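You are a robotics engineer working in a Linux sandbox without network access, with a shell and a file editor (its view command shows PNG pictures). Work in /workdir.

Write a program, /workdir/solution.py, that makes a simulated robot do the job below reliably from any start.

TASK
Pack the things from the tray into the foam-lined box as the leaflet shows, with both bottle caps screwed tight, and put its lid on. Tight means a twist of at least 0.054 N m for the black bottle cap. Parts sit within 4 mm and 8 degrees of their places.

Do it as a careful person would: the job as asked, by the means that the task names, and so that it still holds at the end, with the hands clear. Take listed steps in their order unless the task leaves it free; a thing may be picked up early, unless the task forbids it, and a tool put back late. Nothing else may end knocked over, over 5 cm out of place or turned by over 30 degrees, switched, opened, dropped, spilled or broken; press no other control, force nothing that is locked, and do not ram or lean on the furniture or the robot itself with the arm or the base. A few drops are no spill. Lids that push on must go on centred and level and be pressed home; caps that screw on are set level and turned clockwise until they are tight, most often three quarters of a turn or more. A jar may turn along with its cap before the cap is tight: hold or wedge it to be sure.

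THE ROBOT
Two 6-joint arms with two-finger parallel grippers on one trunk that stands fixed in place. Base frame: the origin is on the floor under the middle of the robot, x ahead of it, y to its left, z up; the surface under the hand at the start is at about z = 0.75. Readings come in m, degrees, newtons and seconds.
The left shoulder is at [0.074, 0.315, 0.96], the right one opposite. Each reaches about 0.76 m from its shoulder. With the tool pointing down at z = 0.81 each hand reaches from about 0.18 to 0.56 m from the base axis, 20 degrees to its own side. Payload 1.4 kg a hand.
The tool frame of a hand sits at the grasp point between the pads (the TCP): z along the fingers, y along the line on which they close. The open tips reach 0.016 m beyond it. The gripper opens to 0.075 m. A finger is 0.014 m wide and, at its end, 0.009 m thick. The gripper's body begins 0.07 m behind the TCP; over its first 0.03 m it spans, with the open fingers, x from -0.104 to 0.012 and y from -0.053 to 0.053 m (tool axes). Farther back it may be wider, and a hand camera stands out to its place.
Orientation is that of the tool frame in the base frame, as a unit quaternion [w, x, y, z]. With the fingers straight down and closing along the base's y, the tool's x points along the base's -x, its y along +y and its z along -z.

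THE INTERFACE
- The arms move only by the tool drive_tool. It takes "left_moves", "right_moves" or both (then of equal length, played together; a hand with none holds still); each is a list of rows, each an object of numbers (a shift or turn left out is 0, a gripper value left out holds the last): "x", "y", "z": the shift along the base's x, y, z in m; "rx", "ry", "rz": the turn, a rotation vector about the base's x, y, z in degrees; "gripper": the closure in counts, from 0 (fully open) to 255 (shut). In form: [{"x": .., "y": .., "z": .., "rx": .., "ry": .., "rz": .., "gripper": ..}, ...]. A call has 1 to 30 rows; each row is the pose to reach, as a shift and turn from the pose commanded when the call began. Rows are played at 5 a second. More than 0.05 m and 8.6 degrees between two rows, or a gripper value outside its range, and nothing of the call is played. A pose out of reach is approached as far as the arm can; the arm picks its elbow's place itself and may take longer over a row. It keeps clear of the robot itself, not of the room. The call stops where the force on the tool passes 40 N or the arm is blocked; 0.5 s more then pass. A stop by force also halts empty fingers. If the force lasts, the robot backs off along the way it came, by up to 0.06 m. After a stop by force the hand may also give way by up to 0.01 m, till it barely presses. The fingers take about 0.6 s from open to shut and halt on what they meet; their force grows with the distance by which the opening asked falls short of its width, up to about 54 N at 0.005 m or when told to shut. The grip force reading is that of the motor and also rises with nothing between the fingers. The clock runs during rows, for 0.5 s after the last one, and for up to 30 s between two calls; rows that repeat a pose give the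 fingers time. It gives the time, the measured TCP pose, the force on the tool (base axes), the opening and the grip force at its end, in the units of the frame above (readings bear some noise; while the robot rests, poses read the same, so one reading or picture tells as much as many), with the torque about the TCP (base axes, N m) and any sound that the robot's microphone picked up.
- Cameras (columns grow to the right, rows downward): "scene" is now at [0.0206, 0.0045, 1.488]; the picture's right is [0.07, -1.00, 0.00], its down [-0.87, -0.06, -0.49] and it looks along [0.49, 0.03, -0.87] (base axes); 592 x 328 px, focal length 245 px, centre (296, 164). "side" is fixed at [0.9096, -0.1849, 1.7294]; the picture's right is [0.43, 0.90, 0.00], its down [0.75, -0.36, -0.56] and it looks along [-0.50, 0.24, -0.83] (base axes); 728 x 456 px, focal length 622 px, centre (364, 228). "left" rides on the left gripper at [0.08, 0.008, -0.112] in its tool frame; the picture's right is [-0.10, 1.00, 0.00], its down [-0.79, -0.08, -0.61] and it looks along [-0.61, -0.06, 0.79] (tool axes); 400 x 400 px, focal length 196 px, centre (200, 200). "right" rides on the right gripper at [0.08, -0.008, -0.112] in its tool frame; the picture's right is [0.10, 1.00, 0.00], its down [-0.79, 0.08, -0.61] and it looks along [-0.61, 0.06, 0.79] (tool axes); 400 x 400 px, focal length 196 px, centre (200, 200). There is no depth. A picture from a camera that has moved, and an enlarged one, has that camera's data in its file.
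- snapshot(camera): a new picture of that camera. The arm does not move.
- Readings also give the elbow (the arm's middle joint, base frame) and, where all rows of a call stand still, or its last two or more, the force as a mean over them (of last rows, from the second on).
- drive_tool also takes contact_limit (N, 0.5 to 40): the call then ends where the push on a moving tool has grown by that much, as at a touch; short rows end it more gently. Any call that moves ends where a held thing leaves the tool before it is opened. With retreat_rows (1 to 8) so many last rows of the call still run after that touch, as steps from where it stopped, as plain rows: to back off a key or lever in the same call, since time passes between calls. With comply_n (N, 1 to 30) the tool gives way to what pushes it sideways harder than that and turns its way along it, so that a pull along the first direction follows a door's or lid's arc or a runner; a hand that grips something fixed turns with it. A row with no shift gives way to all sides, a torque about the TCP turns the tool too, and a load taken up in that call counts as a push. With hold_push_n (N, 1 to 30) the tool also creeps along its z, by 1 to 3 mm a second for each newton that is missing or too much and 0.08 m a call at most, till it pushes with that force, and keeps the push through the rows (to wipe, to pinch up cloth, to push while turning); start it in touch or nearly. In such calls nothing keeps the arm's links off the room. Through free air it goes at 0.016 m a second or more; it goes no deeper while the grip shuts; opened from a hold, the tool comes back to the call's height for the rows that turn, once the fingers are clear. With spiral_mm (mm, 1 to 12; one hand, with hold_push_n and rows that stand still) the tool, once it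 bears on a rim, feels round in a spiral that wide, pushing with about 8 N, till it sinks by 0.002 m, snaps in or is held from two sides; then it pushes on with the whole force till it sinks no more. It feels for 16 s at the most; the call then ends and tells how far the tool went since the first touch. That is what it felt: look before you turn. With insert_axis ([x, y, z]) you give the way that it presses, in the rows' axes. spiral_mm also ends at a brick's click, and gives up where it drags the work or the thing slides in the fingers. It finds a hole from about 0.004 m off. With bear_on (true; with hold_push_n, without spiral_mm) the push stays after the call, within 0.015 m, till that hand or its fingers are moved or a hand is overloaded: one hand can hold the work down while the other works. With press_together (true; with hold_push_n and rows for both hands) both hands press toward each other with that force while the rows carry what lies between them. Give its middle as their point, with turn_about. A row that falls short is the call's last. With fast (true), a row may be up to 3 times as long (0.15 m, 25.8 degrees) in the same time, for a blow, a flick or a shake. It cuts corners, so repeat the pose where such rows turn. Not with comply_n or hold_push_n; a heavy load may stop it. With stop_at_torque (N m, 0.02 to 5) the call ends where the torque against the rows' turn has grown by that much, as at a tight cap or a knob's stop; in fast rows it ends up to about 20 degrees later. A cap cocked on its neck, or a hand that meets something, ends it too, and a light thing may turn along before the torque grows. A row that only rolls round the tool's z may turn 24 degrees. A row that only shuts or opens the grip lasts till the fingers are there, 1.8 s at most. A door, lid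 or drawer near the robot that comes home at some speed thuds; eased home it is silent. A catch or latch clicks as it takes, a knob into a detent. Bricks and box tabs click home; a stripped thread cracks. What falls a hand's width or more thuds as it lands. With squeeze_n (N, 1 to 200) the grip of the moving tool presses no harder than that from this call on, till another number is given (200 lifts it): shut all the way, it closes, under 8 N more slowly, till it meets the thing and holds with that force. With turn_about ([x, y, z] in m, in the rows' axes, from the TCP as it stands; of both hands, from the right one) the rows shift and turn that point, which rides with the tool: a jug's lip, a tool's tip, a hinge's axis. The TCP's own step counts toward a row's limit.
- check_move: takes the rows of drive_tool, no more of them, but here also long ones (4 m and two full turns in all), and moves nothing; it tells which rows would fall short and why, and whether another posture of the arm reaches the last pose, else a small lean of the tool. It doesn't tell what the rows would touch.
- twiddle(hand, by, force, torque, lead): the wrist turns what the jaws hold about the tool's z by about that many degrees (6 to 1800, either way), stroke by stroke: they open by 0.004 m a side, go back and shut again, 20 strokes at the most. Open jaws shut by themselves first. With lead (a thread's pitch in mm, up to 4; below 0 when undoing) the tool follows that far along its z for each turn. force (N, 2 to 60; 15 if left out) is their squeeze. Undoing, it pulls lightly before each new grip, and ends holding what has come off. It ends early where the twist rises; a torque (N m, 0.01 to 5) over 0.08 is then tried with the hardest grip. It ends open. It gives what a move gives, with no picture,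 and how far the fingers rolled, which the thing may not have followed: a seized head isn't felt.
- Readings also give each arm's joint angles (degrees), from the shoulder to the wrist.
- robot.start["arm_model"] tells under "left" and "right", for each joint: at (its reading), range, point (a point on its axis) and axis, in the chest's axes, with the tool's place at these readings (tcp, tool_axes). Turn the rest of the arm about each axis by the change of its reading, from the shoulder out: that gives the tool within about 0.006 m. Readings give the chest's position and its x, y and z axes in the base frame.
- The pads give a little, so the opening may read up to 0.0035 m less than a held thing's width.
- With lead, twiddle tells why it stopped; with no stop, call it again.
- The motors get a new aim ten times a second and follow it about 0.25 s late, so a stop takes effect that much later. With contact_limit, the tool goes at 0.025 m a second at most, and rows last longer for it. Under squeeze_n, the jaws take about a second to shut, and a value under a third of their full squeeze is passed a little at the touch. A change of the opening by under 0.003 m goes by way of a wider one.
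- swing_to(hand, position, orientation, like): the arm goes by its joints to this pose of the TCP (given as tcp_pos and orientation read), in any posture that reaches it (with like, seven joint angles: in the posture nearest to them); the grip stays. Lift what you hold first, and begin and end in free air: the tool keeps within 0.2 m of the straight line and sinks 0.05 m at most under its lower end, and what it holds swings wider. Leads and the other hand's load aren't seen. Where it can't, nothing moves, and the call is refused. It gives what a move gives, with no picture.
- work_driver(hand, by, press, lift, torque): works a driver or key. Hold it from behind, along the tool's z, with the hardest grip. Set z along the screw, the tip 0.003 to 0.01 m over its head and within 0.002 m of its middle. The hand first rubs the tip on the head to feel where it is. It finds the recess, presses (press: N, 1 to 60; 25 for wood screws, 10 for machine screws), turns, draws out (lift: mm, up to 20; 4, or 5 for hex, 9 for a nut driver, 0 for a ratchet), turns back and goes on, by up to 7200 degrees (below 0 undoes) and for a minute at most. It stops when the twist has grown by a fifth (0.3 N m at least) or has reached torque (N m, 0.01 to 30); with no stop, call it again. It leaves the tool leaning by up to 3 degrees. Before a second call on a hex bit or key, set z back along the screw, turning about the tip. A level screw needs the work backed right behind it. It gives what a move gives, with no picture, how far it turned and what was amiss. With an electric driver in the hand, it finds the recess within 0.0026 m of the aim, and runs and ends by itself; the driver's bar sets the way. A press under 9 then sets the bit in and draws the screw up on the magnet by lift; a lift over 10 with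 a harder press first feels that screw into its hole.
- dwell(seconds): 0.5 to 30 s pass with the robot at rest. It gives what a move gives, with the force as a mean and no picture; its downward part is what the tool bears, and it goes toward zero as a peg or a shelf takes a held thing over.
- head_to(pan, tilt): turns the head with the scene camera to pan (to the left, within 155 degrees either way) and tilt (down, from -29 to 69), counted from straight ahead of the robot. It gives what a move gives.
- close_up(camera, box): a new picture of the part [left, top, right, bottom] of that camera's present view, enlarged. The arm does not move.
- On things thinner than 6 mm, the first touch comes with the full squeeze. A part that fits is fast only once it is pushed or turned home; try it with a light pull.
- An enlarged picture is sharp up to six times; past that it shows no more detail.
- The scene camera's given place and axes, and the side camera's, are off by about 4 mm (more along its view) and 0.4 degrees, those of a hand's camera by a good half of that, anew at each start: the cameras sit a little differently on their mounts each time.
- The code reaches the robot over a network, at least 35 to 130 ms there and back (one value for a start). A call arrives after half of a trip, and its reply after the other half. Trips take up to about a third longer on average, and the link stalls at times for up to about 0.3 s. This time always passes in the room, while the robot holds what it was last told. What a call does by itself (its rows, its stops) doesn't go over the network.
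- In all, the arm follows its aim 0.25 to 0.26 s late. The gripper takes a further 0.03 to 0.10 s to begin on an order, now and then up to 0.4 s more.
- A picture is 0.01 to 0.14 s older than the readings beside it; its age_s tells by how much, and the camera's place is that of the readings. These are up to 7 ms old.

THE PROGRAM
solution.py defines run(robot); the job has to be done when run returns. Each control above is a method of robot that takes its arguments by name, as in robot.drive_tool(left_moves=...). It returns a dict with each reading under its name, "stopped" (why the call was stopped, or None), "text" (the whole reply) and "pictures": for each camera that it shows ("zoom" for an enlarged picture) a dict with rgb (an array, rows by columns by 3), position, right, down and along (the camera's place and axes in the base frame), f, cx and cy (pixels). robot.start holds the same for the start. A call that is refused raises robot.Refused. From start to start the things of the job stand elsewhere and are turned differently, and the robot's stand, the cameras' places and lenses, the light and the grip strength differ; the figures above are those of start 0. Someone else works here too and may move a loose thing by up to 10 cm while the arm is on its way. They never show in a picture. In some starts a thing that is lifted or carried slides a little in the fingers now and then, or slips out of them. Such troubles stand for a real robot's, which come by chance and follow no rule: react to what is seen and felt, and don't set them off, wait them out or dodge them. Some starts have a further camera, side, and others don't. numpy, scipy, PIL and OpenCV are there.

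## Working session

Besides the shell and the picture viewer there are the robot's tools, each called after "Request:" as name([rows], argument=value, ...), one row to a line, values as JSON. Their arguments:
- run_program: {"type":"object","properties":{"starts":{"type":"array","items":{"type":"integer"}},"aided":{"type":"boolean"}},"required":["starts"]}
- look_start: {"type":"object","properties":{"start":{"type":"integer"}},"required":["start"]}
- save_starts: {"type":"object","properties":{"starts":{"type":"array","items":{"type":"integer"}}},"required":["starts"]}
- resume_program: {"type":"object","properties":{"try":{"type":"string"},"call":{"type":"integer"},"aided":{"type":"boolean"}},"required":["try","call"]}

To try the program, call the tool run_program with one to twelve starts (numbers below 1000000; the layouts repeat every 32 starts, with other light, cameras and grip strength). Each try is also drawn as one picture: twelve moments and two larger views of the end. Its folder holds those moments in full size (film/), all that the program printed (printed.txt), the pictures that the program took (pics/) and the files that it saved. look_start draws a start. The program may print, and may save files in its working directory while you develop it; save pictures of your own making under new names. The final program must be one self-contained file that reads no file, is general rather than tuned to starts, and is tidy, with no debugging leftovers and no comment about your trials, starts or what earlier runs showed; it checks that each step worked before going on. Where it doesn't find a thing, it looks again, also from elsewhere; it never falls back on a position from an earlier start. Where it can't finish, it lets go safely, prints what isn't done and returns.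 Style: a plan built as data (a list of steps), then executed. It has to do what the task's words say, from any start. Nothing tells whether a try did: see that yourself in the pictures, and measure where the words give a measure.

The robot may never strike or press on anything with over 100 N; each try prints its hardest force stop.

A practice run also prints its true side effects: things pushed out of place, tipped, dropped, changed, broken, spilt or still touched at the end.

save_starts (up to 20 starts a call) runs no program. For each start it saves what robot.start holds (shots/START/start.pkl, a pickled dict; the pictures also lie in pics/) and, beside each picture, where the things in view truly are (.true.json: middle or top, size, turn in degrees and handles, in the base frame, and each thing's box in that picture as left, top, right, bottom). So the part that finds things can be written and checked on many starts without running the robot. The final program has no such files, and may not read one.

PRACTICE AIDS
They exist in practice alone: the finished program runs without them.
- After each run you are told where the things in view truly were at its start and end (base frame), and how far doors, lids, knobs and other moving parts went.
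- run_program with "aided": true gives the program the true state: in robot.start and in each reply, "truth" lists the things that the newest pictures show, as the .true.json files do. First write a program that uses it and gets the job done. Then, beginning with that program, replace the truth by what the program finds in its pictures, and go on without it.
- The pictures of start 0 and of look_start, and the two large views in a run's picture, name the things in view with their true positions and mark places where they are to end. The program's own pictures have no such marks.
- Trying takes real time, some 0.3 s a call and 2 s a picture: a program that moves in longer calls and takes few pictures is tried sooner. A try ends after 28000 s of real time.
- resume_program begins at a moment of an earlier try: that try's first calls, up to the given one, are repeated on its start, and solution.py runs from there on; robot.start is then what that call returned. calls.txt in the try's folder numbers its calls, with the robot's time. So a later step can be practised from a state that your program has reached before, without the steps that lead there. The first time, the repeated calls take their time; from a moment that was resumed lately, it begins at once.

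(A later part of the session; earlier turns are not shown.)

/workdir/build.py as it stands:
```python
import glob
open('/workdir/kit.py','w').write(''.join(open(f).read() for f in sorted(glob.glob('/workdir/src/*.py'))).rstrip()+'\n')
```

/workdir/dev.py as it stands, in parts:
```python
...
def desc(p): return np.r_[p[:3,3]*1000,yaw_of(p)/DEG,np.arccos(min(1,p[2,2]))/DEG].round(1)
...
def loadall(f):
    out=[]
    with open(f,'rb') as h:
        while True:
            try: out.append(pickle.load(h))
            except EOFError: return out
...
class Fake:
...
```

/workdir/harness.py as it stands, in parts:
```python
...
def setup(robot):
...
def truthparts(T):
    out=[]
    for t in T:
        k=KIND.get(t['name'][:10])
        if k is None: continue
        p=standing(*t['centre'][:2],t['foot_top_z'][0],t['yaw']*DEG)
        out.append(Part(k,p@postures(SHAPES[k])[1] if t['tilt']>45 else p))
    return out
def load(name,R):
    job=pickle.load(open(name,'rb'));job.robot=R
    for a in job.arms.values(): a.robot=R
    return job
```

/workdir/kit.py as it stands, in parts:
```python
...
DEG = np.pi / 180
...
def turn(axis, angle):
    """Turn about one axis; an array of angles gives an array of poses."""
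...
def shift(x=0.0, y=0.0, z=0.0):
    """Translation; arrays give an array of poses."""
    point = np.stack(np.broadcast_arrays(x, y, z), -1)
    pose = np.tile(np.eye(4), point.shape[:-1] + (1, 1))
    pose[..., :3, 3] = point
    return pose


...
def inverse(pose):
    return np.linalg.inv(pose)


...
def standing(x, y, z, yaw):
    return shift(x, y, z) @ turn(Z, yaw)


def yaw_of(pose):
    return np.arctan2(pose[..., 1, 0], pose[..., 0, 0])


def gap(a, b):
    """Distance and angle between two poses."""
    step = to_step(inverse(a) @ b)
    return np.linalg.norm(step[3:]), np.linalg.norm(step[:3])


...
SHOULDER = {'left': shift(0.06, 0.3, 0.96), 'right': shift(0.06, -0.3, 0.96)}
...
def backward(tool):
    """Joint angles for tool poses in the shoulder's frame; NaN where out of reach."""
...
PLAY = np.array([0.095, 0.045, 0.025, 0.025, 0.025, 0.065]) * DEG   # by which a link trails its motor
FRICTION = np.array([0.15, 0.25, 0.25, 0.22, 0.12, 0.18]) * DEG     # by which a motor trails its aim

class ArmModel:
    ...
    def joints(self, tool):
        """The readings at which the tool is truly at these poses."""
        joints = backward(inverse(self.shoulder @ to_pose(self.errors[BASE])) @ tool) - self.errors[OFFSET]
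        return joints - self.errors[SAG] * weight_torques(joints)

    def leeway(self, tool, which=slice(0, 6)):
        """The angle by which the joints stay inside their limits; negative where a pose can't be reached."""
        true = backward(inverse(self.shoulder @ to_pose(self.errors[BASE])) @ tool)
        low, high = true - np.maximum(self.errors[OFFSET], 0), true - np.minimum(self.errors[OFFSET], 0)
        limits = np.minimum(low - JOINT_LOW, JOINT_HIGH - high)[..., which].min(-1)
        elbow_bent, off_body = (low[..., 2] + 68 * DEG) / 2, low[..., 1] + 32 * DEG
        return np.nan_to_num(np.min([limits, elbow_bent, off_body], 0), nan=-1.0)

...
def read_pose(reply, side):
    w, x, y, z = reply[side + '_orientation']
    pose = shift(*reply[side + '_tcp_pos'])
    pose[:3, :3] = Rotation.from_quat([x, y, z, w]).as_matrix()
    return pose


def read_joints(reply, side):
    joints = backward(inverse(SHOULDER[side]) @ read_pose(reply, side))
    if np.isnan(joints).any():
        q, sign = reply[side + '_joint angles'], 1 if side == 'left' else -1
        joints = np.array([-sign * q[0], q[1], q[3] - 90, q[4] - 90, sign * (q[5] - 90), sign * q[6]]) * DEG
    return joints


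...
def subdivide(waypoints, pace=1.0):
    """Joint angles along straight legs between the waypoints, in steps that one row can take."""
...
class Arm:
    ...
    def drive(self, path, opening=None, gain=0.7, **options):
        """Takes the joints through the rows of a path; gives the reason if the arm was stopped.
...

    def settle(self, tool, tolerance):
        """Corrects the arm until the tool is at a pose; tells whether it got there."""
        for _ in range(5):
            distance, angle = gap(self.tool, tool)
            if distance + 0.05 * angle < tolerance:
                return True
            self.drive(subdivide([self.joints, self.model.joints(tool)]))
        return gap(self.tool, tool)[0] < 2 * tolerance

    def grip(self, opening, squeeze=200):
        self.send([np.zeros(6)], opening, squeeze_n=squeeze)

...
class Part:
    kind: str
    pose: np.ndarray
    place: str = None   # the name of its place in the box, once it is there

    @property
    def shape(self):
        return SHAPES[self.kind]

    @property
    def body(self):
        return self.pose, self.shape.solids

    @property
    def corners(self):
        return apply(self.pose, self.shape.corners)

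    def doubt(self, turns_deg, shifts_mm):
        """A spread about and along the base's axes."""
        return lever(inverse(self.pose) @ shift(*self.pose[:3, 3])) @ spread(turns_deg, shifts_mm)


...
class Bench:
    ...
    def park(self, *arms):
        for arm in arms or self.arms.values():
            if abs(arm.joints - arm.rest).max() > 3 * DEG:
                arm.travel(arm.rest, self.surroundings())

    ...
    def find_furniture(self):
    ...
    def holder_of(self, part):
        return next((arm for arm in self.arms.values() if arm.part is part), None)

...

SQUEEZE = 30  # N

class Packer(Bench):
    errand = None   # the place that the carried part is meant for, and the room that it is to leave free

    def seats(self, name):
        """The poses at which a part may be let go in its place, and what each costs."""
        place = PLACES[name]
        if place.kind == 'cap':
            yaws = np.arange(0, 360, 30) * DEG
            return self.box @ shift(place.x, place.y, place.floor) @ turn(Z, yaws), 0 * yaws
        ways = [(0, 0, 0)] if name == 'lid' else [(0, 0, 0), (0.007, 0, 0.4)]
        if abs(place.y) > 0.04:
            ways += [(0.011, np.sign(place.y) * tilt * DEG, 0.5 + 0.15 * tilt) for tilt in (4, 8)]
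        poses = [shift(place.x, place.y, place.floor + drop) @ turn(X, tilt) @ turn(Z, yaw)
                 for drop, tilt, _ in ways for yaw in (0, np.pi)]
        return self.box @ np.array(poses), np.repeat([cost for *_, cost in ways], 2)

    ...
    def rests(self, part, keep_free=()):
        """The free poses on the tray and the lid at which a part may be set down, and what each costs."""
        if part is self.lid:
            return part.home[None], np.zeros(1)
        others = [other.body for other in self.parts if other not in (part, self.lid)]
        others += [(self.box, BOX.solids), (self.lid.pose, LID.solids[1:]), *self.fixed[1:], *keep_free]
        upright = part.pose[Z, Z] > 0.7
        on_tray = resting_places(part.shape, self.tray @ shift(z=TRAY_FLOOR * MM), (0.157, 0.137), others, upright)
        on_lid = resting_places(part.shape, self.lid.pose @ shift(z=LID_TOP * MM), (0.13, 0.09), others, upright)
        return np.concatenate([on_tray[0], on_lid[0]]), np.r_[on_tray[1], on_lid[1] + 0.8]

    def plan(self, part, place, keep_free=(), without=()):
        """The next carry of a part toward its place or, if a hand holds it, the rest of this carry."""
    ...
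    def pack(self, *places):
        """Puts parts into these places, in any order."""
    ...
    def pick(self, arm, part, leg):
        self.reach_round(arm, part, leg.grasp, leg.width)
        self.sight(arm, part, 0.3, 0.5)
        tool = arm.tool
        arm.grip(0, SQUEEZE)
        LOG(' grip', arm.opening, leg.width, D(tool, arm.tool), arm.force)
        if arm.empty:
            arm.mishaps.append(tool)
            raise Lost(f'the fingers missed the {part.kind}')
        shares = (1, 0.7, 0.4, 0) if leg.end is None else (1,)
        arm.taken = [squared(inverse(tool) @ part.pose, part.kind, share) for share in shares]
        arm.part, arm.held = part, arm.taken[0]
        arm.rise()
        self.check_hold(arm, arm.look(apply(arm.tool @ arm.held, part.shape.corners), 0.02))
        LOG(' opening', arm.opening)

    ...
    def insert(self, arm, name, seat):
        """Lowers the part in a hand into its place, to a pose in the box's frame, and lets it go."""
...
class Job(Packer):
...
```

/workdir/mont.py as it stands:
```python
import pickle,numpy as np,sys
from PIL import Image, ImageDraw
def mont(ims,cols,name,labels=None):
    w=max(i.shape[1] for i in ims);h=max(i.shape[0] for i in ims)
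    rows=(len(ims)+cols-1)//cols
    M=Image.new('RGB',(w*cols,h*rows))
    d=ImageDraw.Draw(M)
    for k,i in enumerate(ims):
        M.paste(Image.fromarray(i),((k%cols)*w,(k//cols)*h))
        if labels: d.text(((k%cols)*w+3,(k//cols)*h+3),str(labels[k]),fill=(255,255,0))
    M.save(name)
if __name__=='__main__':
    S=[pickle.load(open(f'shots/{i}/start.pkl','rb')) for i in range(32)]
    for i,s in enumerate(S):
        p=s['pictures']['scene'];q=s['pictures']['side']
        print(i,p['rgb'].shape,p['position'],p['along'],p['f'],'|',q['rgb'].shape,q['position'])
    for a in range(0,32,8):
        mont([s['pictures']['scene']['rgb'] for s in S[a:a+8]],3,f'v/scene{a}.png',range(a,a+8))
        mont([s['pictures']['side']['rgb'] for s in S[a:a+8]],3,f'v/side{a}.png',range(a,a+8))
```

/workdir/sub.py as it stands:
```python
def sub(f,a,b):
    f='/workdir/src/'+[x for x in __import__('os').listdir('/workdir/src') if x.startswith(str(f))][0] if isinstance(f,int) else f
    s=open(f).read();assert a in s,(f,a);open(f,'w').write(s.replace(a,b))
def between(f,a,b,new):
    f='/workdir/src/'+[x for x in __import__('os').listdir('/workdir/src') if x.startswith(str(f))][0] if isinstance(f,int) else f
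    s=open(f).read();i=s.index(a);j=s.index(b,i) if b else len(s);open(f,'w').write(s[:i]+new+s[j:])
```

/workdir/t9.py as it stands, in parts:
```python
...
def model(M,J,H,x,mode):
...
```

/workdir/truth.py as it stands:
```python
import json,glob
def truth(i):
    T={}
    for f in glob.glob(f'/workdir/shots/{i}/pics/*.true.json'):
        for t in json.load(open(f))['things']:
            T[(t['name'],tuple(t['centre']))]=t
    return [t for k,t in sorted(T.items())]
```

```bash
cd /workdir; ls runs | tr '\n' ' '; cat > t41.py <<'E'
from dev import *
for run in sorted(os.listdir('runs')):
    if not os.path.exists(f'runs/{run}/rec.pkl') or run[:3]<'012': continue
    rec=loadall(f'runs/{run}/rec.pkl')
    aim={s:inverse(SHOULDER[s])@read_pose(rec[0][3],s) for s in SHOULDER};prev=rec[0][3]
    rows=[];last={s:np.zeros(6) for s in SHOULDER}
    for n,name,k,r in rec[1:]:
        if 't' not in r: continue
        for s in SHOULDER:
            if s+'_moves' in k:
                w=k[s+'_moves'][-1];p=aim[s].copy();q0=backward(p)
                p[:3,:3]=Rotation.from_rotvec([w['rx'],w['ry'],w['rz']],degrees=True).as_matrix()@p[:3,:3];p[:3,3]+=[w['x'],w['y'],w['z']];aim[s]=p
                dq=(backward(p)-q0)/DEG;da=(read_joints(r,s)-read_joints(prev,s))/DEG
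                if len(k[s+'_moves'])<=2 and abs(dq).max()<2.5 and abs(dq).max()>0.01 and not r['stopped']:
                    rows.append(np.r_[dq,da,last[s],read_joints(r,s)[2]/DEG])
                last[s]=np.where(abs(dq)>0.05,np.sign(dq),last[s])
                if r['stopped'] or 'hold_push_n' in k: aim[s]=inverse(SHOULDER[s])@read_pose(r,s)
        prev=r
    if len(rows)<8: continue
    R=np.array(rows);out=[]
    for j in range(4):
        c,a,l=R[:,j],R[:,6+j],R[:,12+j]
        flip=(c*l<0)&(abs(c)>0.3)
        loss=(c-a)[flip]*np.sign(c[flip])
        out.append('%d: n%d loss %.2f±%.2f'%(j,flip.sum(),np.median(loss) if flip.any() else 0,loss.std() if flip.any() else 0))
    print(run,len(R),' | '.join(out))
E
python t41.py
```

```text
002_start1 004_start7 005_start7 006_start1 006_start6 006_start7 007_start12 007_start21 008_start12 009_start12 009_start17 009_start4 010_start17 010_start4 011_start17 012_start17 013_start17 014_start17 015_start17 015_start2 015_start4 015_start5 016_start32 016_start35 016_start38 016_start39 016_start41 016_start43 016_start48 016_start52 016_start61 016_start62 017_start64 017_start67 018_start67 019_start64 020_start64 021_start64 022_start64 012_start17 28 0: n6 loss 0.29±0.09 | 1: n4 loss 0.41±0.55 | 2: n2 loss 0.38±0.76 | 3: n1 loss 0.16±0.00
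013_start17 240 0: n30 loss 0.14±0.15 | 1: n32 loss 0.46±0.19 | 2: n44 loss 0.38±0.22 | 3: n34 loss 0.27±0.17
014_start17 164 0: n19 loss 0.22±0.18 | 1: n22 loss 0.52±0.19 | 2: n36 loss 0.41±0.24 | 3: n32 loss 0.31±0.22
015_start17 62 0: n11 loss 0.23±0.10 | 1: n18 loss 0.55±0.33 | 2: n33 loss 0.36±0.66 | 3: n26 loss 0.36±0.50
015_start2 34 0: n3 loss 0.13±0.06 | 1: n6 loss 0.69±0.09 | 2: n14 loss 0.13±0.89 | 3: n11 loss 0.25±0.75
015_start4 46 0: n3 loss 0.20±0.03 | 1: n7 loss 0.54±0.34 | 2: n15 loss 0.37±0.88 | 3: n15 loss 0.34±0.52
015_start5 34 0: n6 loss 0.17±0.08 | 1: n5 loss 0.48±0.23 | 2: n11 loss 0.07±0.69 | 3: n11 loss 0.17±0.46
017_start64 10 0: n0 loss 0.00±0.00 | 1: n2 loss 0.59±0.11 | 2: n6 loss 0.17±0.27 | 3: n4 loss 0.14±0.24
018_start67 70 0: n6 loss 0.25±0.04 | 1: n16 loss 0.60±0.31 | 2: n39 loss 0.11±0.84 | 3: n33 loss -0.01±0.55
019_start64 22 0: n0 loss 0.00±0.00 | 1: n3 loss 0.50±0.05 | 2: n11 loss 0.33±0.41 | 3: n13 loss 0.24±0.20
020_start64 11 0: n2 loss 0.15±0.14 | 1: n1 loss 0.34±0.00 | 2: n3 loss 0.22±0.19 | 3: n2 loss 0.46±0.00
021_start64 16 0: n2 loss 0.11±0.01 | 1: n0 loss 0.00±0.00 | 2: n9 loss 0.20±0.22 | 3: n4 loss 0.13±0.22
022_start64 19 0: n4 loss 0.15±0.05 | 1: n6 loss 0.40±0.45 | 2: n12 loss -0.12±0.32 | 3: n10 loss 0.04±0.30
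```

```bash
cd /workdir; cat t17.py; cat dev.py; cat sub.py; cat sf.py; ls shots | tr '\n' ' '; python - <<'E'
import pickle
S=pickle.load(open('/workdir/sets.pkl','rb'));print(type(S),len(S))
E
```

```text
from dev import *
from harness import truthparts
ORDER=[['teal bottle','brown bottle'],['soap','left battery','right battery'],['charger','adaptor','heater'],['red reel','white reel'],['green tube','white tube'],['thread','plasters','cotton buds']]
def mkjob(i):
    s=pickle.load(open(f'shots/{i}/start.pkl','rb'));job=Job(Fake(s));job.find_furniture();T=truth(i);b=[t for t in T if 'box' in t['name']][0]
    job.box=standing(*b['centre'][:2],.75,b['yaw']*DEG);job.parts=truthparts(T);return job
def sim(job,order=ORDER):
    o=[];n=0
    for step in order:
        for it in range(30):
            wait=[p for p in step if not job.filled(p)]
            if not wait: break
            try: part,place,leg=job.choose(wait)
            except Trouble:
                place=wait[0];p=job.loose(kind_for(place))[0];d=p.pose[:2,3]-SHOULDER['left'][:2,3];goal=job.seats(place)[0][0];g=grasps_for(p.kind);O=job.obstacles(p)
                c=lambda pose,O,g=g:''.join(' %d'%np.isfinite(station_costs(a,pose,g,O)).sum() for a in job.arms.values())
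                o.append('!!%s(take%s/free%s/askew%s/leave%s; d %.2f)'%(place,c(p.pose,O),c(p.pose,job.fixed),c(p.pose,job.fixed,askew_grasps(p.kind)),c(goal,O),np.hypot(*d)));p.pose=goal;p.place=place;continue
            tag='';n+=1;cost=leg.cost
            if leg.end is None:
                a=leg.arm;a.part=part;a.held=squared(inverse(leg.grasp),part.shape,.5);a.opening=leg.width-.006;leg=job.plan(part,place);a.part=None;tag='~'
                if leg is None: o.append('!!noplace '+place);part.pose=job.seats(place)[0][0];part.place=place;continue
            if place not in step: tag+='aside'
            if not leg.final: tag+='>lid' if leg.end[2,3]>.775 and leg.end[1,3]<job.box[1,3] else '>'
            if tag or cost>4.5: o.append('%s%s%s%.0f'%(place[:1]+place.split()[-1][:4],leg.arm.side[0].upper(),tag,cost))
            part.pose=leg.end
            if leg.final: part.place=place;part.pose=job.seats(place)[0][0]
        else: o.append('!!loop')
    return n,' '.join(o)
if __name__=='__main__':
  for i in map(int,sys.argv[1:]):
    job=mkjob(i);t0=time.process_time();n,o=sim(job)
    print(i,'%.0fs'%(time.process_time()-t0),n,o,flush=True)
import os;os.environ["OPENBLAS_NUM_THREADS"]="1"
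import sys,pickle,time,json
sys.path.insert(0,'/workdir')
from kit import *
from mont import mont
from truth import truth
np.set_printoptions(precision=3,suppress=True,linewidth=200)
def draw(view,things,scale=2,blockers=(),img=None,col=(255,255,0)):
    im=cv2.resize(view.rgb,None,fx=scale,fy=scale,interpolation=cv2.INTER_CUBIC) if img is None else img
    for sh,po in things:
        p,a,rim=visible_edges(sh,po,view,blockers)
        for u,r in zip(view.project(apply(po,p)) if len(p) else [],rim):
            x,y=(u+.5)*scale
            im[int(y),int(x)]=col if r>.5 else (255,0,255)
    return im
def desc(p): return np.r_[p[:3,3]*1000,yaw_of(p)/DEG,np.arccos(min(1,p[2,2]))/DEG].round(1)
def rectv(v,o,ex,ey,w,h,res,grid=None):
    i,j=np.meshgrid(np.arange(w)-w/2+.5,np.arange(h)-h/2+.5)
    P=np.array(o)+i[...,None]*res*np.array(ex)+j[...,None]*res*np.array(ey)
    uv=v.project(P).astype(np.float32);im=cv2.remap(v.rgb,uv[...,0],uv[...,1],cv2.INTER_CUBIC)
    if grid:
        g=grid/res
        for a in np.arange(-int(w/2/g),int(w/2/g)+1):
            for b in np.arange(-int(h/2/g),int(h/2/g)+1):
                x,y=int(w/2+a*g),int(h/2+b*g)
                im[max(y-1,0):y+1,max(x-1,0):x+1]=(255,0,0) if a==0 or b==0 else (0,255,255)
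    return im
def tri(obs):
    A=0;b=0;R=[]
    for v,u in obs:
        d=v.pose[:3,:3]@unit(np.r_[(np.array(u)-v.centre)/v.focal,1]);P=np.eye(3)-np.outer(d,d);A=A+P;b=b+P@v.pose[:3,3];R.append((P,v.pose[:3,3]))
    x=np.linalg.solve(A,b);return x,[round(np.linalg.norm(P@(x-c))*1e3,1) for P,c in R]
def shapefit(make,x0,views,sig,blockers=(),widths=(4,3,2,1.5,1,1,.7,.7),rimonly=False):
    x=np.array(x0,float);sig=np.array(sig,float)
    for w in widths:
        sh,po=make(x);per=[make(x+1e-3*e) for e in np.eye(len(x))];J=[];r=[];W=[]
        for v in views:
            eye=(inverse(po)@v.pose)[:3,3];P,idx,rim=sh.contour(eye);idx=idx[v.sees(apply(po,P[idx]),blockers)]
            if rimonly: idx=idx[rim[idx]]
            if len(idx): idx=idx[~hidden(P[idx],eye,sh.solids,-.3*MM)]
            if len(idx)<3: continue
            px,n,_=edge_geometry(P[idx],sh.along[idx],po,v)
            sc=v.focal/np.linalg.norm(eye)/1000;wp=max(.6,w*sc*.4)
            _,o,s=match_edges(P[idx],sh.along[idx],rim[idx],po,v,wp)[:3]
            cols=[]
            for s2,p2 in per:
                Q=s2.contour((inverse(p2)@v.pose)[:3,3])[0]
                j=np.argmin(((P[idx][:,None]-Q[None])**2).sum(2)+1e-6*(1-abs(sh.along[idx]@s2.along.T)),1)
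                cols.append(np.clip(((v.project(apply(p2,Q[j]))-px)*n).sum(1)/1e-3/wp,-200,200))
            J.append(np.array(cols).T);r.append(o);W.append(s)
        J,r,W=map(np.concatenate,(J,r,W));d=0*x
        for _ in range(3):
            ww=W/(1+(r-J@d)**2)**2;H=J.T*ww@J+np.diag(sig**-2);d=np.linalg.solve(H,J.T*ww@r-(x-x0)/sig**2)
        x=x+d
    return x,np.sqrt(np.diag(inverse(H))),ww.mean()
def loadall(f):
    out=[]
    with open(f,'rb') as h:
        while True:
            try: out.append(pickle.load(h))
            except EOFError: return out
import glob
from PIL import Image
def views(run,tags=None,side=None,ns=None):
    want=ns
    rec=loadall(f'/workdir/runs/{run}/rec.pkl');files=sorted(f for f in glob.glob(f'/workdir/runs/{run}/pics/*.png') if '/000_' not in f)
    ns=[n for n,name,k,r in rec[1:] for c in (r.get('pictures') or {})];F=dict(zip(ns[::-1],files[::-1]));out=[]
    for d in loadall(f'/workdir/runs/{run}/views.pkl'):
        if (tags is None or d['tag'] in tags) and side in (None,d['side']) and (want is None or d['n'] in want):
            v=View(dict(rgb=np.array(Image.open(F.get(d['n']) or F[d['n']-1]).convert('RGB')),f=d['f'],cx=d['c'][0]+.5,cy=d['c'][1]+.5),d['pose'],[(d['tool'],hand_solids(round(d['opening']/MM))[:10])])
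            v.d=d;v.tag=d['tag'];v.n=d['n'];out.append(v)
    return out
KIND={'brown bath':'brown bottle','teal mouth':'teal bottle','blue trave':'battery','pink soap ':'soap','black trav':'adaptor','white mat ':'heater','orange cub':'charger','white cabl':'white reel','red cable ':'red reel','white show':'white tube','green hand':'green tube','yellow pla':'plasters','purple cot':'cotton buds','beige thre':'thread'}
def truthposes(T):
    out=[]
    for t in T:
        k=KIND.get(t['name'][:10])
        if k is None: continue
        if t['tilt']>45: out.append((k,standing(*t['centre'][:2],t['foot_top_z'][0],t['yaw']*DEG)@postures(SHAPES[k])[1]))
        else: out.append((k,standing(*t['centre'][:2],t['foot_top_z'][0],t['yaw']*DEG)))
    return out
class Fake:
    def __init__(s,start): s.start=start
    def snapshot(s,camera): return s.start
def sub(f,a,b):
    f='/workdir/src/'+[x for x in __import__('os').listdir('/workdir/src') if x.startswith(str(f))][0] if isinstance(f,int) else f
    s=open(f).read();assert a in s,(f,a);open(f,'w').write(s.replace(a,b))
def between(f,a,b,new):
    f='/workdir/src/'+[x for x in __import__('os').listdir('/workdir/src') if x.startswith(str(f))][0] if isinstance(f,int) else f
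    s=open(f).read();i=s.index(a);j=s.index(b,i) if b else len(s);open(f,'w').write(s[:i]+new+s[j:])
"""sf.py run n0 n1 [size]: the program's pictures with their fits drawn in"""
from dev import *
run=sys.argv[1];run=[d for d in sorted(os.listdir('runs')) if d.startswith(run)][0]
ns=set()
for a in sys.argv[2].split(','):
    a=list(map(int,a.split('-')));ns|=set(range(a[0],a[-1]+1))
size=int(sys.argv[3]) if len(sys.argv)>3 else 400
F=loadall(f'runs/{run}/fits.pkl');ims=[];lab=[];B=box_shape()
for v in views(run,ns=ns):
    k=size/v.rgb.shape[1];im=cv2.resize(v.rgb,(size,size),interpolation=cv2.INTER_AREA if k<1 else cv2.INTER_CUBIC)
    for n,kind,pose in F:
        if n==v.n:
            sh=B if kind=='box' else SHAPES[kind];p,a,w=visible_edges(sh,pose,v)
            for u in (v.project(apply(pose,p)) if len(p) else []):
                x,y=((u+.5)*k).astype(int);im[y:y+1+(size>450),x:x+1+(size>450)]=(0,255,255) if kind=='box' else (255,255,0)
    ims.append(im);lab.append(f'{v.n} {v.tag}')
mont(ims,min(len(ims),1600//size),'v/a.png',lab)
0 1 10 11 12 13 14 15 16 17 18 19 2 20 21 22 23 24 25 26 27 28 29 3 30 31 4 5 6 7 8 9 <class 'dict'> 9
```

```bash
cd /workdir; cat > e2.py <<'E'
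from sub import *
sub(50,"FRICTION = np.array([0.15, 0.25, 0.25, 0.22, 0.12, 0.18]) * DEG ","FRICTION = np.array([0.11, 0.23, 0.18, 0.16, 0.12, 0.18]) * DEG ")
between(55,"    def settle(self","    def grip(",'''    def settle(self, tool, tolerance):
        """Corrects the arm until the tool is at a pose, asking less the longer it takes; tells whether it got there."""
        for slack in (1, 1, 1, 1.2, 1.4, 1.7, 2, 2.5, 3):
            distance, angle = gap(self.tool, tool)
            if distance + 0.05 * angle < slack * tolerance:
                return True
            self.drive(subdivide([self.joints, self.model.joints(tool)]), gain=0.6)
        return gap(self.tool, tool)[0] < 4 * tolerance

''')
sub(70,"""    place: str = None   # the name of its place in the box, once it is there
""","""    place: str = None   # the name of its place in the box, once it is there
    turned: float = 0   # for a cap: how far it has been screwed on
""")
sub(75,"""            return part.home[None], np.zeros(1)
""","""            return self.source[None], np.zeros(1)
""")
sub(75,"""    errand = None   # the place that the carried part is meant for, and the room that it is to leave free
""","""    errand = None   # the place that the carried part is meant for, and the room that it is to leave free
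    source = None   # the pose from which it was taken
""")
sub(75,"""        if part is self.lid:
            return self.source[None], np.zeros(1)
""","""        if part is self.lid:
            return (self.source if self.holder_of(part) else part.pose)[None], np.zeros(1)
""")
sub(75,"""        arm.grip(0, SQUEEZE)
""","""        arm.grip(0, LID_SQUEEZE if part is self.lid else SQUEEZE)
""")
sub(75,"SQUEEZE = 30  # N","SQUEEZE, LID_SQUEEZE = 30, 50  # N")
sub(75,"""        arm.part, arm.held = part, arm.taken[0]
""","""        arm.part, arm.held, self.source = part, arm.taken[0], part.pose
""")
E
python e2.py; python build.py
cat > t17.py <<'E'
from dev import *
from harness import truthparts
def mkjob(i):
    s=pickle.load(open(f'shots/{i}/start.pkl','rb'));job=Job(Fake(s));job.park=lambda *a:None;job.find_furniture();T=truth(i);b=[t for t in T if 'box' in t['name']][0]
    job.box=standing(*b['centre'][:2],.75,b['yaw']*DEG);job.parts=[job.lid]+truthparts(T);return job
if __name__=='__main__':
  for i in map(int,sys.argv[1:]):
    job=mkjob(i);job.parts=[job.lid];leg=job.plan(job.lid,'lid')
    o=''
    if leg: 
        t=job.lid.pose@leg.grasp;e=leg.end@leg.grasp
        o='%s final %s cost %.1f slant %.0f lee %.0f %.0f turn %.0f'%(leg.arm.side,leg.final,leg.cost,np.arccos(-t[2,2].clip(-1,1))/DEG,leg.arm.model.leeway(t)/DEG,leg.arm.model.leeway(e)/DEG,yaw_of(inverse(job.lid.pose)@leg.end)/DEG)
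    print(i,desc(job.box)[[0,1,3]],desc(job.lid.pose)[[0,1,3]],o,flush=True)
E
python t17.py $(seq 0 31)
```

```text
0 [380.  36. -90.] [ 363.9 -280.3  -89.5] right final True cost 2.4 slant 15 lee 24 25 turn 179
1 [375. -53. -84.] [ 358.8 -396.8  -85. ] right final True cost 2.0 slant 0 lee 47 27 turn -179
2 [ 477. -111.  -89.] [ 471.5 -426.5  -85.5] right final True cost 2.0 slant 0 lee 28 17 turn 177
3 [ 433. -152.  -90.] [ 453.3 -457.2  -86.3] right final True cost 2.0 slant 0 lee 29 12 turn -4
4 [ 404. -108.  -89.] [ 418.6 -438.8  -91.3] right final True cost 2.0 slant 0 lee 37 28 turn -178
5 [ 493. -150.  -95.] [ 481.5 -466.6  -90.7] right final True cost 2.0 slant 0 lee 24 17 turn 176
6 [ 359.  -34. -104.] [ 369.3 -404.6  -80. ] right final True cost 2.0 slant 0 lee 45 25 turn 156
7 [413. -60. -84.] [ 410.7 -376.6  -92.4] right final True cost 2.0 slant 0 lee 42 23 turn -172
8 [384.  53. -88.] [ 373.1 -366.1  -79.6] right final True cost 2.4 slant 15 lee 50 21 turn 172
9 [365. -93. -89.] [ 371.6 -399.9  -85.9] right final True cost 2.0 slant 0 lee 45 31 turn 177
10 [ 373. -149.  -89.] [ 394.9 -448.8  -89.7] right final True cost 2.0 slant 0 lee 39 10 turn 1
11 [ 439. -205.   93.] [ 446.3 -515.2  -90.8] right final True cost 2.0 slant 0 lee 25 30 turn -176
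12 [318. -98. -92.] [ 297.5 -425.7  -88.4] right final True cost 2.0 slant 0 lee 48 35 turn 176
13 [389. -54. -95.] [ 362.6 -383.7  -90.9] right final True cost 2.0 slant 0 lee 48 24 turn 176
14 [314. -59. -93.] [ 307.2 -382.1  -94.6] right final True cost 2.0 slant 0 lee 43 32 turn -178
15 [362. -46. -94.] [ 361.8 -368.   -85.6] right final True cost 2.0 slant 0 lee 48 27 turn 172
16 [416.  57. -90.] [ 406.1 -277.3 -100.6] right final True cost 2.4 slant 15 lee 13 14 turn -169
17 [351. -60. -89.] [ 328.6 -443.9  -97.2] right final True cost 2.0 slant 0 lee 49 30 turn -172
18 [386. -59. -94.] [ 369.7 -408.9  -76.3] right final True cost 2.0 slant 0 lee 44 25 turn 162
19 [417. -65. -81.] [ 396.7 -411.   -81.8] right final True cost 2.0 slant 0 lee 41 23 turn -179
20 [460.  -8. -91.] [ 481.2 -323.3  -91.2] right final True cost 2.4 slant 15 lee 29 16 turn -180
21 [337.  -1. -91.] [ 338.1 -325.5  -90. ] right final True cost 2.0 slant 0 lee 42 24 turn 179
22 [354.   8. -90.] [ 344.2 -313.9  -89.8] right final True cost 2.0 slant 0 lee 40 21 turn 180
23 [359. -59. -83.] [ 364.  -389.1  -84.6] right final True cost 2.0 slant 0 lee 47 29 turn -178
24 [452.  40. -91.] [ 424.8 -285.6  -93.1] right final True cost 2.7 slant 30 lee 13 22 turn -178
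25 [380. -67. -88.] [ 383.3 -377.3  -89.8] right final True cost 2.0 slant 0 lee 45 27 turn -178
26 [ 318. -116.  -93.] [ 333.1 -427.   -91.8] right final True cost 2.0 slant 0 lee 49 36 turn 179
27 [ 416. -107.  -82.] [ 409.1 -426.3  -94.1] right final True cost 2.0 slant 0 lee 40 14 turn 12
28 [414.  50. -88.] [ 414.8 -278.6  -93.8] right final True cost 2.4 slant 15 lee 20 16 turn -174
29 [441. -84.  95.] [ 410.3 -427.7  -87.1] right final True cost 2.0 slant 0 lee 38 21 turn -178
30 [458. -47. -92.] [ 470.7 -365.7  -90.8] right final True cost 2.4 slant 15 lee 35 22 turn 179
31 [ 370. -114.  -89.] [ 388.3 -516.   -99.9] right final True cost 2.0 slant 0 lee 35 32 turn -169
```

```bash
cd /workdir; cat > e2.py <<'E'
from sub import *
sub(75,"""        ways = [(0, 0, 0)] if name == 'lid' else [(0, 0, 0), (0.007, 0, 0.4)]
""","""        if name == 'lid':
            poses = self.box @ shift(z=place.floor) @ turn(Z, [0, np.pi])
            return poses, 2.0 * (poses[:, :3, X] @ self.lid.pose[:3, X] < 0)
        ways = [(0, 0, 0), (0.007, 0, 0.4)]
""")
E
python e2.py; python build.py; sed -i "s/turn %.0f'%(/turn %.0f w %.3f'%(/; s/leg.end)\/DEG)$/leg.end)\/DEG,leg.width)/" t17.py; python t17.py $(seq 0 31) | awk '{$1=$1};1' | cut -d']' -f3 | cat -n
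cat > solution.py <<'E'
import sys
sys.path.insert(0,'/workdir')
from harness import *
def run(robot):
    R,LOG=setup(robot)
    try:
        job=load('/workdir/runs/017_start64/job0.pkl',R);R.tag='lid'
        job.pack('lid')
        job.park()
    except Exception:
        LOG(traceback.format_exc()[-700:])
E
```

```text
     1	 right final True cost 2.4 slant 15 lee 31 25 turn -1 w 0.014
     2	 right final True cost 2.0 slant 0 lee 13 27 turn 1 w 0.014
     3	 right final True cost 2.0 slant 0 lee 12 17 turn -3 w 0.014
     4	 right final True cost 2.0 slant 0 lee 29 12 turn -4 w 0.014
     5	 right final True cost 2.0 slant 0 lee 15 28 turn 2 w 0.014
     6	 right final True cost 2.0 slant 0 lee 12 17 turn -4 w 0.014
     7	 right final True cost 2.2 slant 0 lee 6 25 turn -24 w 0.014
     8	 right final True cost 2.0 slant 0 lee 25 23 turn 8 w 0.014
     9	 right final True cost 2.6 slant 15 lee 50 21 turn -8 w 0.044
    10	 right final True cost 2.0 slant 0 lee 14 31 turn -3 w 0.014
    11	 right final True cost 2.0 slant 0 lee 39 10 turn 1 w 0.014
    12	 right final True cost 2.0 slant 0 lee 25 23 turn 4 w 0.014
    13	 right final True cost 2.1 slant 0 lee 7 35 turn -4 w 0.014
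    14	 right final True cost 2.0 slant 0 lee 21 24 turn -4 w 0.014
    15	 right final True cost 2.0 slant 0 lee 24 32 turn 2 w 0.014
    16	 right final True cost 2.0 slant 0 lee 19 27 turn -8 w 0.014
    17	 right final True cost 2.4 slant 15 lee 42 14 turn 11 w 0.014
    18	 right final True cost 2.0 slant 0 lee 15 30 turn 8 w 0.014
    19	 right final True cost 2.2 slant 0 lee 43 25 turn -18 w 0.044
    20	 right final True cost 2.0 slant 0 lee 41 9 turn 1 w 0.014
    21	 right final True cost 2.4 slant 15 lee 25 16 turn 0 w 0.014
    22	 right final True cost 2.0 slant 0 lee 32 24 turn -1 w 0.014
    23	 right final True cost 2.0 slant 0 lee 34 21 turn -0 w 0.014
    24	 right final True cost 2.0 slant 0 lee 14 29 turn 2 w 0.014
    25	 right final True cost 2.7 slant 30 lee 25 22 turn 2 w 0.014
    26	 right final True cost 2.0 slant 0 lee 22 27 turn 2 w 0.014
    27	 right final True cost 2.0 slant 0 lee 13 36 turn -1 w 0.014
    28	 right final True cost 2.0 slant 0 lee 40 14 turn 12 w 0.014
    29	 right final True cost 2.4 slant 15 lee 35 16 turn 6 w 0.014
    30	 right final True cost 2.0 slant 0 lee 12 21 turn 2 w 0.014
    31	 right final True cost 2.4 slant 15 lee 19 22 turn -1 w 0.014
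    32	 right final True cost 2.0 slant 0 lee 11 32 turn 11 w 0.014
```

Request:
resume_program(try="017_start64", call=80)

```text
start 64: the program ran to its end; ended at 205 s after 26 calls; force stops 0; side effects: none; picture: runs/023_start64/film.png
truly, at the start (base frame, m): foam-lined travel box middle [0.38, 0.036, 0.795], turned -90.0 degrees; brown bath oil bottle middle [0.295, 0.238, 0.785], turned 89.0 degrees; teal mouthwash bottle middle [0.342, 0.413, 0.785], turned 140.0 degrees; blue travel battery middle [0.573, 0.435, 0.787], turned -90.0 degrees; blue travel battery middle [0.573, 0.295, 0.787], turned -90.0 degrees; pink soap carton middle [0.524, 0.235, 0.782], turned -162.0 degrees; black travel adaptor middle [0.499, 0.549, 0.781], turned 159.0 degrees; white mat heater middle [0.652, 0.357, 0.786], turned -157.0 degrees; orange cube charger middle [0.445, 0.33, 0.782], turned -90.0 degrees; white cable reel middle [0.505, 0.36, 0.784], turned -24.0 degrees; red cable reel middle [0.401, 0.465, 0.784], turned -5.0 degrees; white shower gel tube middle [0.354, 0.253, 0.792], turned -157.0 degrees; green hand cream tube middle [0.531, 0.311, 0.792], turned -69.0 degrees; yellow plaster carton middle [0.33, 0.315, 0.779], turned -179.0 degrees; purple cotton bud carton middle [0.489, 0.447, 0.79], turned -107.0 degrees; beige thread carton middle [0.392, 0.378, 0.777], turned -1.0 degrees
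truly, at the end (base frame, m): foam-lined travel box middle [0.38, 0.036, 0.795], turned -90.0 degrees; brown bath oil bottle middle [0.295, 0.238, 0.785], turned 89.0 degrees; teal mouthwash bottle middle [0.342, 0.413, 0.785], turned 140.0 degrees; blue travel battery middle [0.573, 0.435, 0.787], turned -90.0 degrees; blue travel battery middle [0.573, 0.295, 0.787], turned -90.0 degrees; pink soap carton middle [0.524, 0.235, 0.782], turned -162.0 degrees; black travel adaptor middle [0.499, 0.549, 0.781], turned 159.0 degrees; white mat heater middle [0.652, 0.357, 0.786], turned -157.0 degrees; orange cube charger middle [0.445, 0.33, 0.782], turned -90.0 degrees; white cable reel middle [0.505, 0.36, 0.784], turned -24.0 degrees; red cable reel middle [0.401, 0.465, 0.784], turned -5.0 degrees; white shower gel tube middle [0.354, 0.253, 0.792], turned -157.0 degrees; green hand cream tube middle [0.531, 0.311, 0.792], turned -69.0 degrees; yellow plaster carton middle [0.33, 0.315, 0.779], turned -179.0 degrees; purple cotton bud carton middle [0.489, 0.447, 0.79], turned -107.0 degrees; beige thread carton middle [0.392, 0.378, 0.777], turned -1.0 degrees
```

```bash
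cd /workdir; cat runs/023_start64/log.txt; python sf.py 023 0-26 400
```

```text
[0 0s 2c] lid lid right final cost 2.4 slant 15 tilt 0 [ 3.623  0.    50.523] [ 0. -1.  0.]
[3 178s 2c]  sight 0.97 202 [-1.5 -0.1 -0.3 | 0.2 0.1 -0.1]
[4 178s 2c]  around box 0.88 3
[6 180s 2c]  sight 0.97 171 [0.6 0.1 0.1 | 0.1 -0.1 0.0]
[7 182s 2c]  down [-1.0 0.2 -0.3 | -0.1 -0.0 0.1] [ 0.2 -0.7  0.5]
[8 182s 2c]  sight 0.97 140 [0.0 -0.1 0.1 | -0.0 0.0 0.0]
[9 183s 2c]  grip 0.0133 0.014 [0.2 0.2 0.4 | 0.1 0.0 0.1] [-2.3 -0.3  1.4]
[12 186s 2c]  hold 0.95 0.95 134 [-0.0 -0.1 0.3 | 0.1 0.0 0.1] [0.0 -0.1 0.3 | 0.1 0.0 0.1]
[12 186s 2c]  opening 0.0133
[14 189s 3c]  hold 0.97 0.97 133 [0.1 -0.2 0.4 | 0.0 0.1 0.1] [0.1 -0.2 0.4 | 0.0 0.1 0.1]
[14 189s 3c]  box 0.0 0 [0.0 0.0 0.0 | 0.0 0.0 0.0]
[17 191s 3c]  hold 0.97 0.97 134 [0.0 -0.1 0.3 | 0.1 0.0 0.0] [0.0 -0.1 0.3 | 0.1 0.0 0.0]
[17 191s 3c]  box 0.0 0 [0.0 0.0 0.0 | 0.0 0.0 0.0]
[17 191s 3c]  at [0.1 -0.4 11.0 | 0.1 -0.2 -0.1]
[20 195s 3c]  in [-0.4 0.6 -23.0 | 0.2 0.1 0.1] [-0.2  0.5 -0.5]
[25 200s 3c]  box 0.0 0 [0.0 0.0 0.0 | -0.0 0.0 0.0]
[25 200s 3c]  seated 0.96 0.96 [-1.3 0.6 -0.5 | 0.1 0.3 0.1] [-1.4 0.6 -0.5 | 0.1 0.3 0.1]
```

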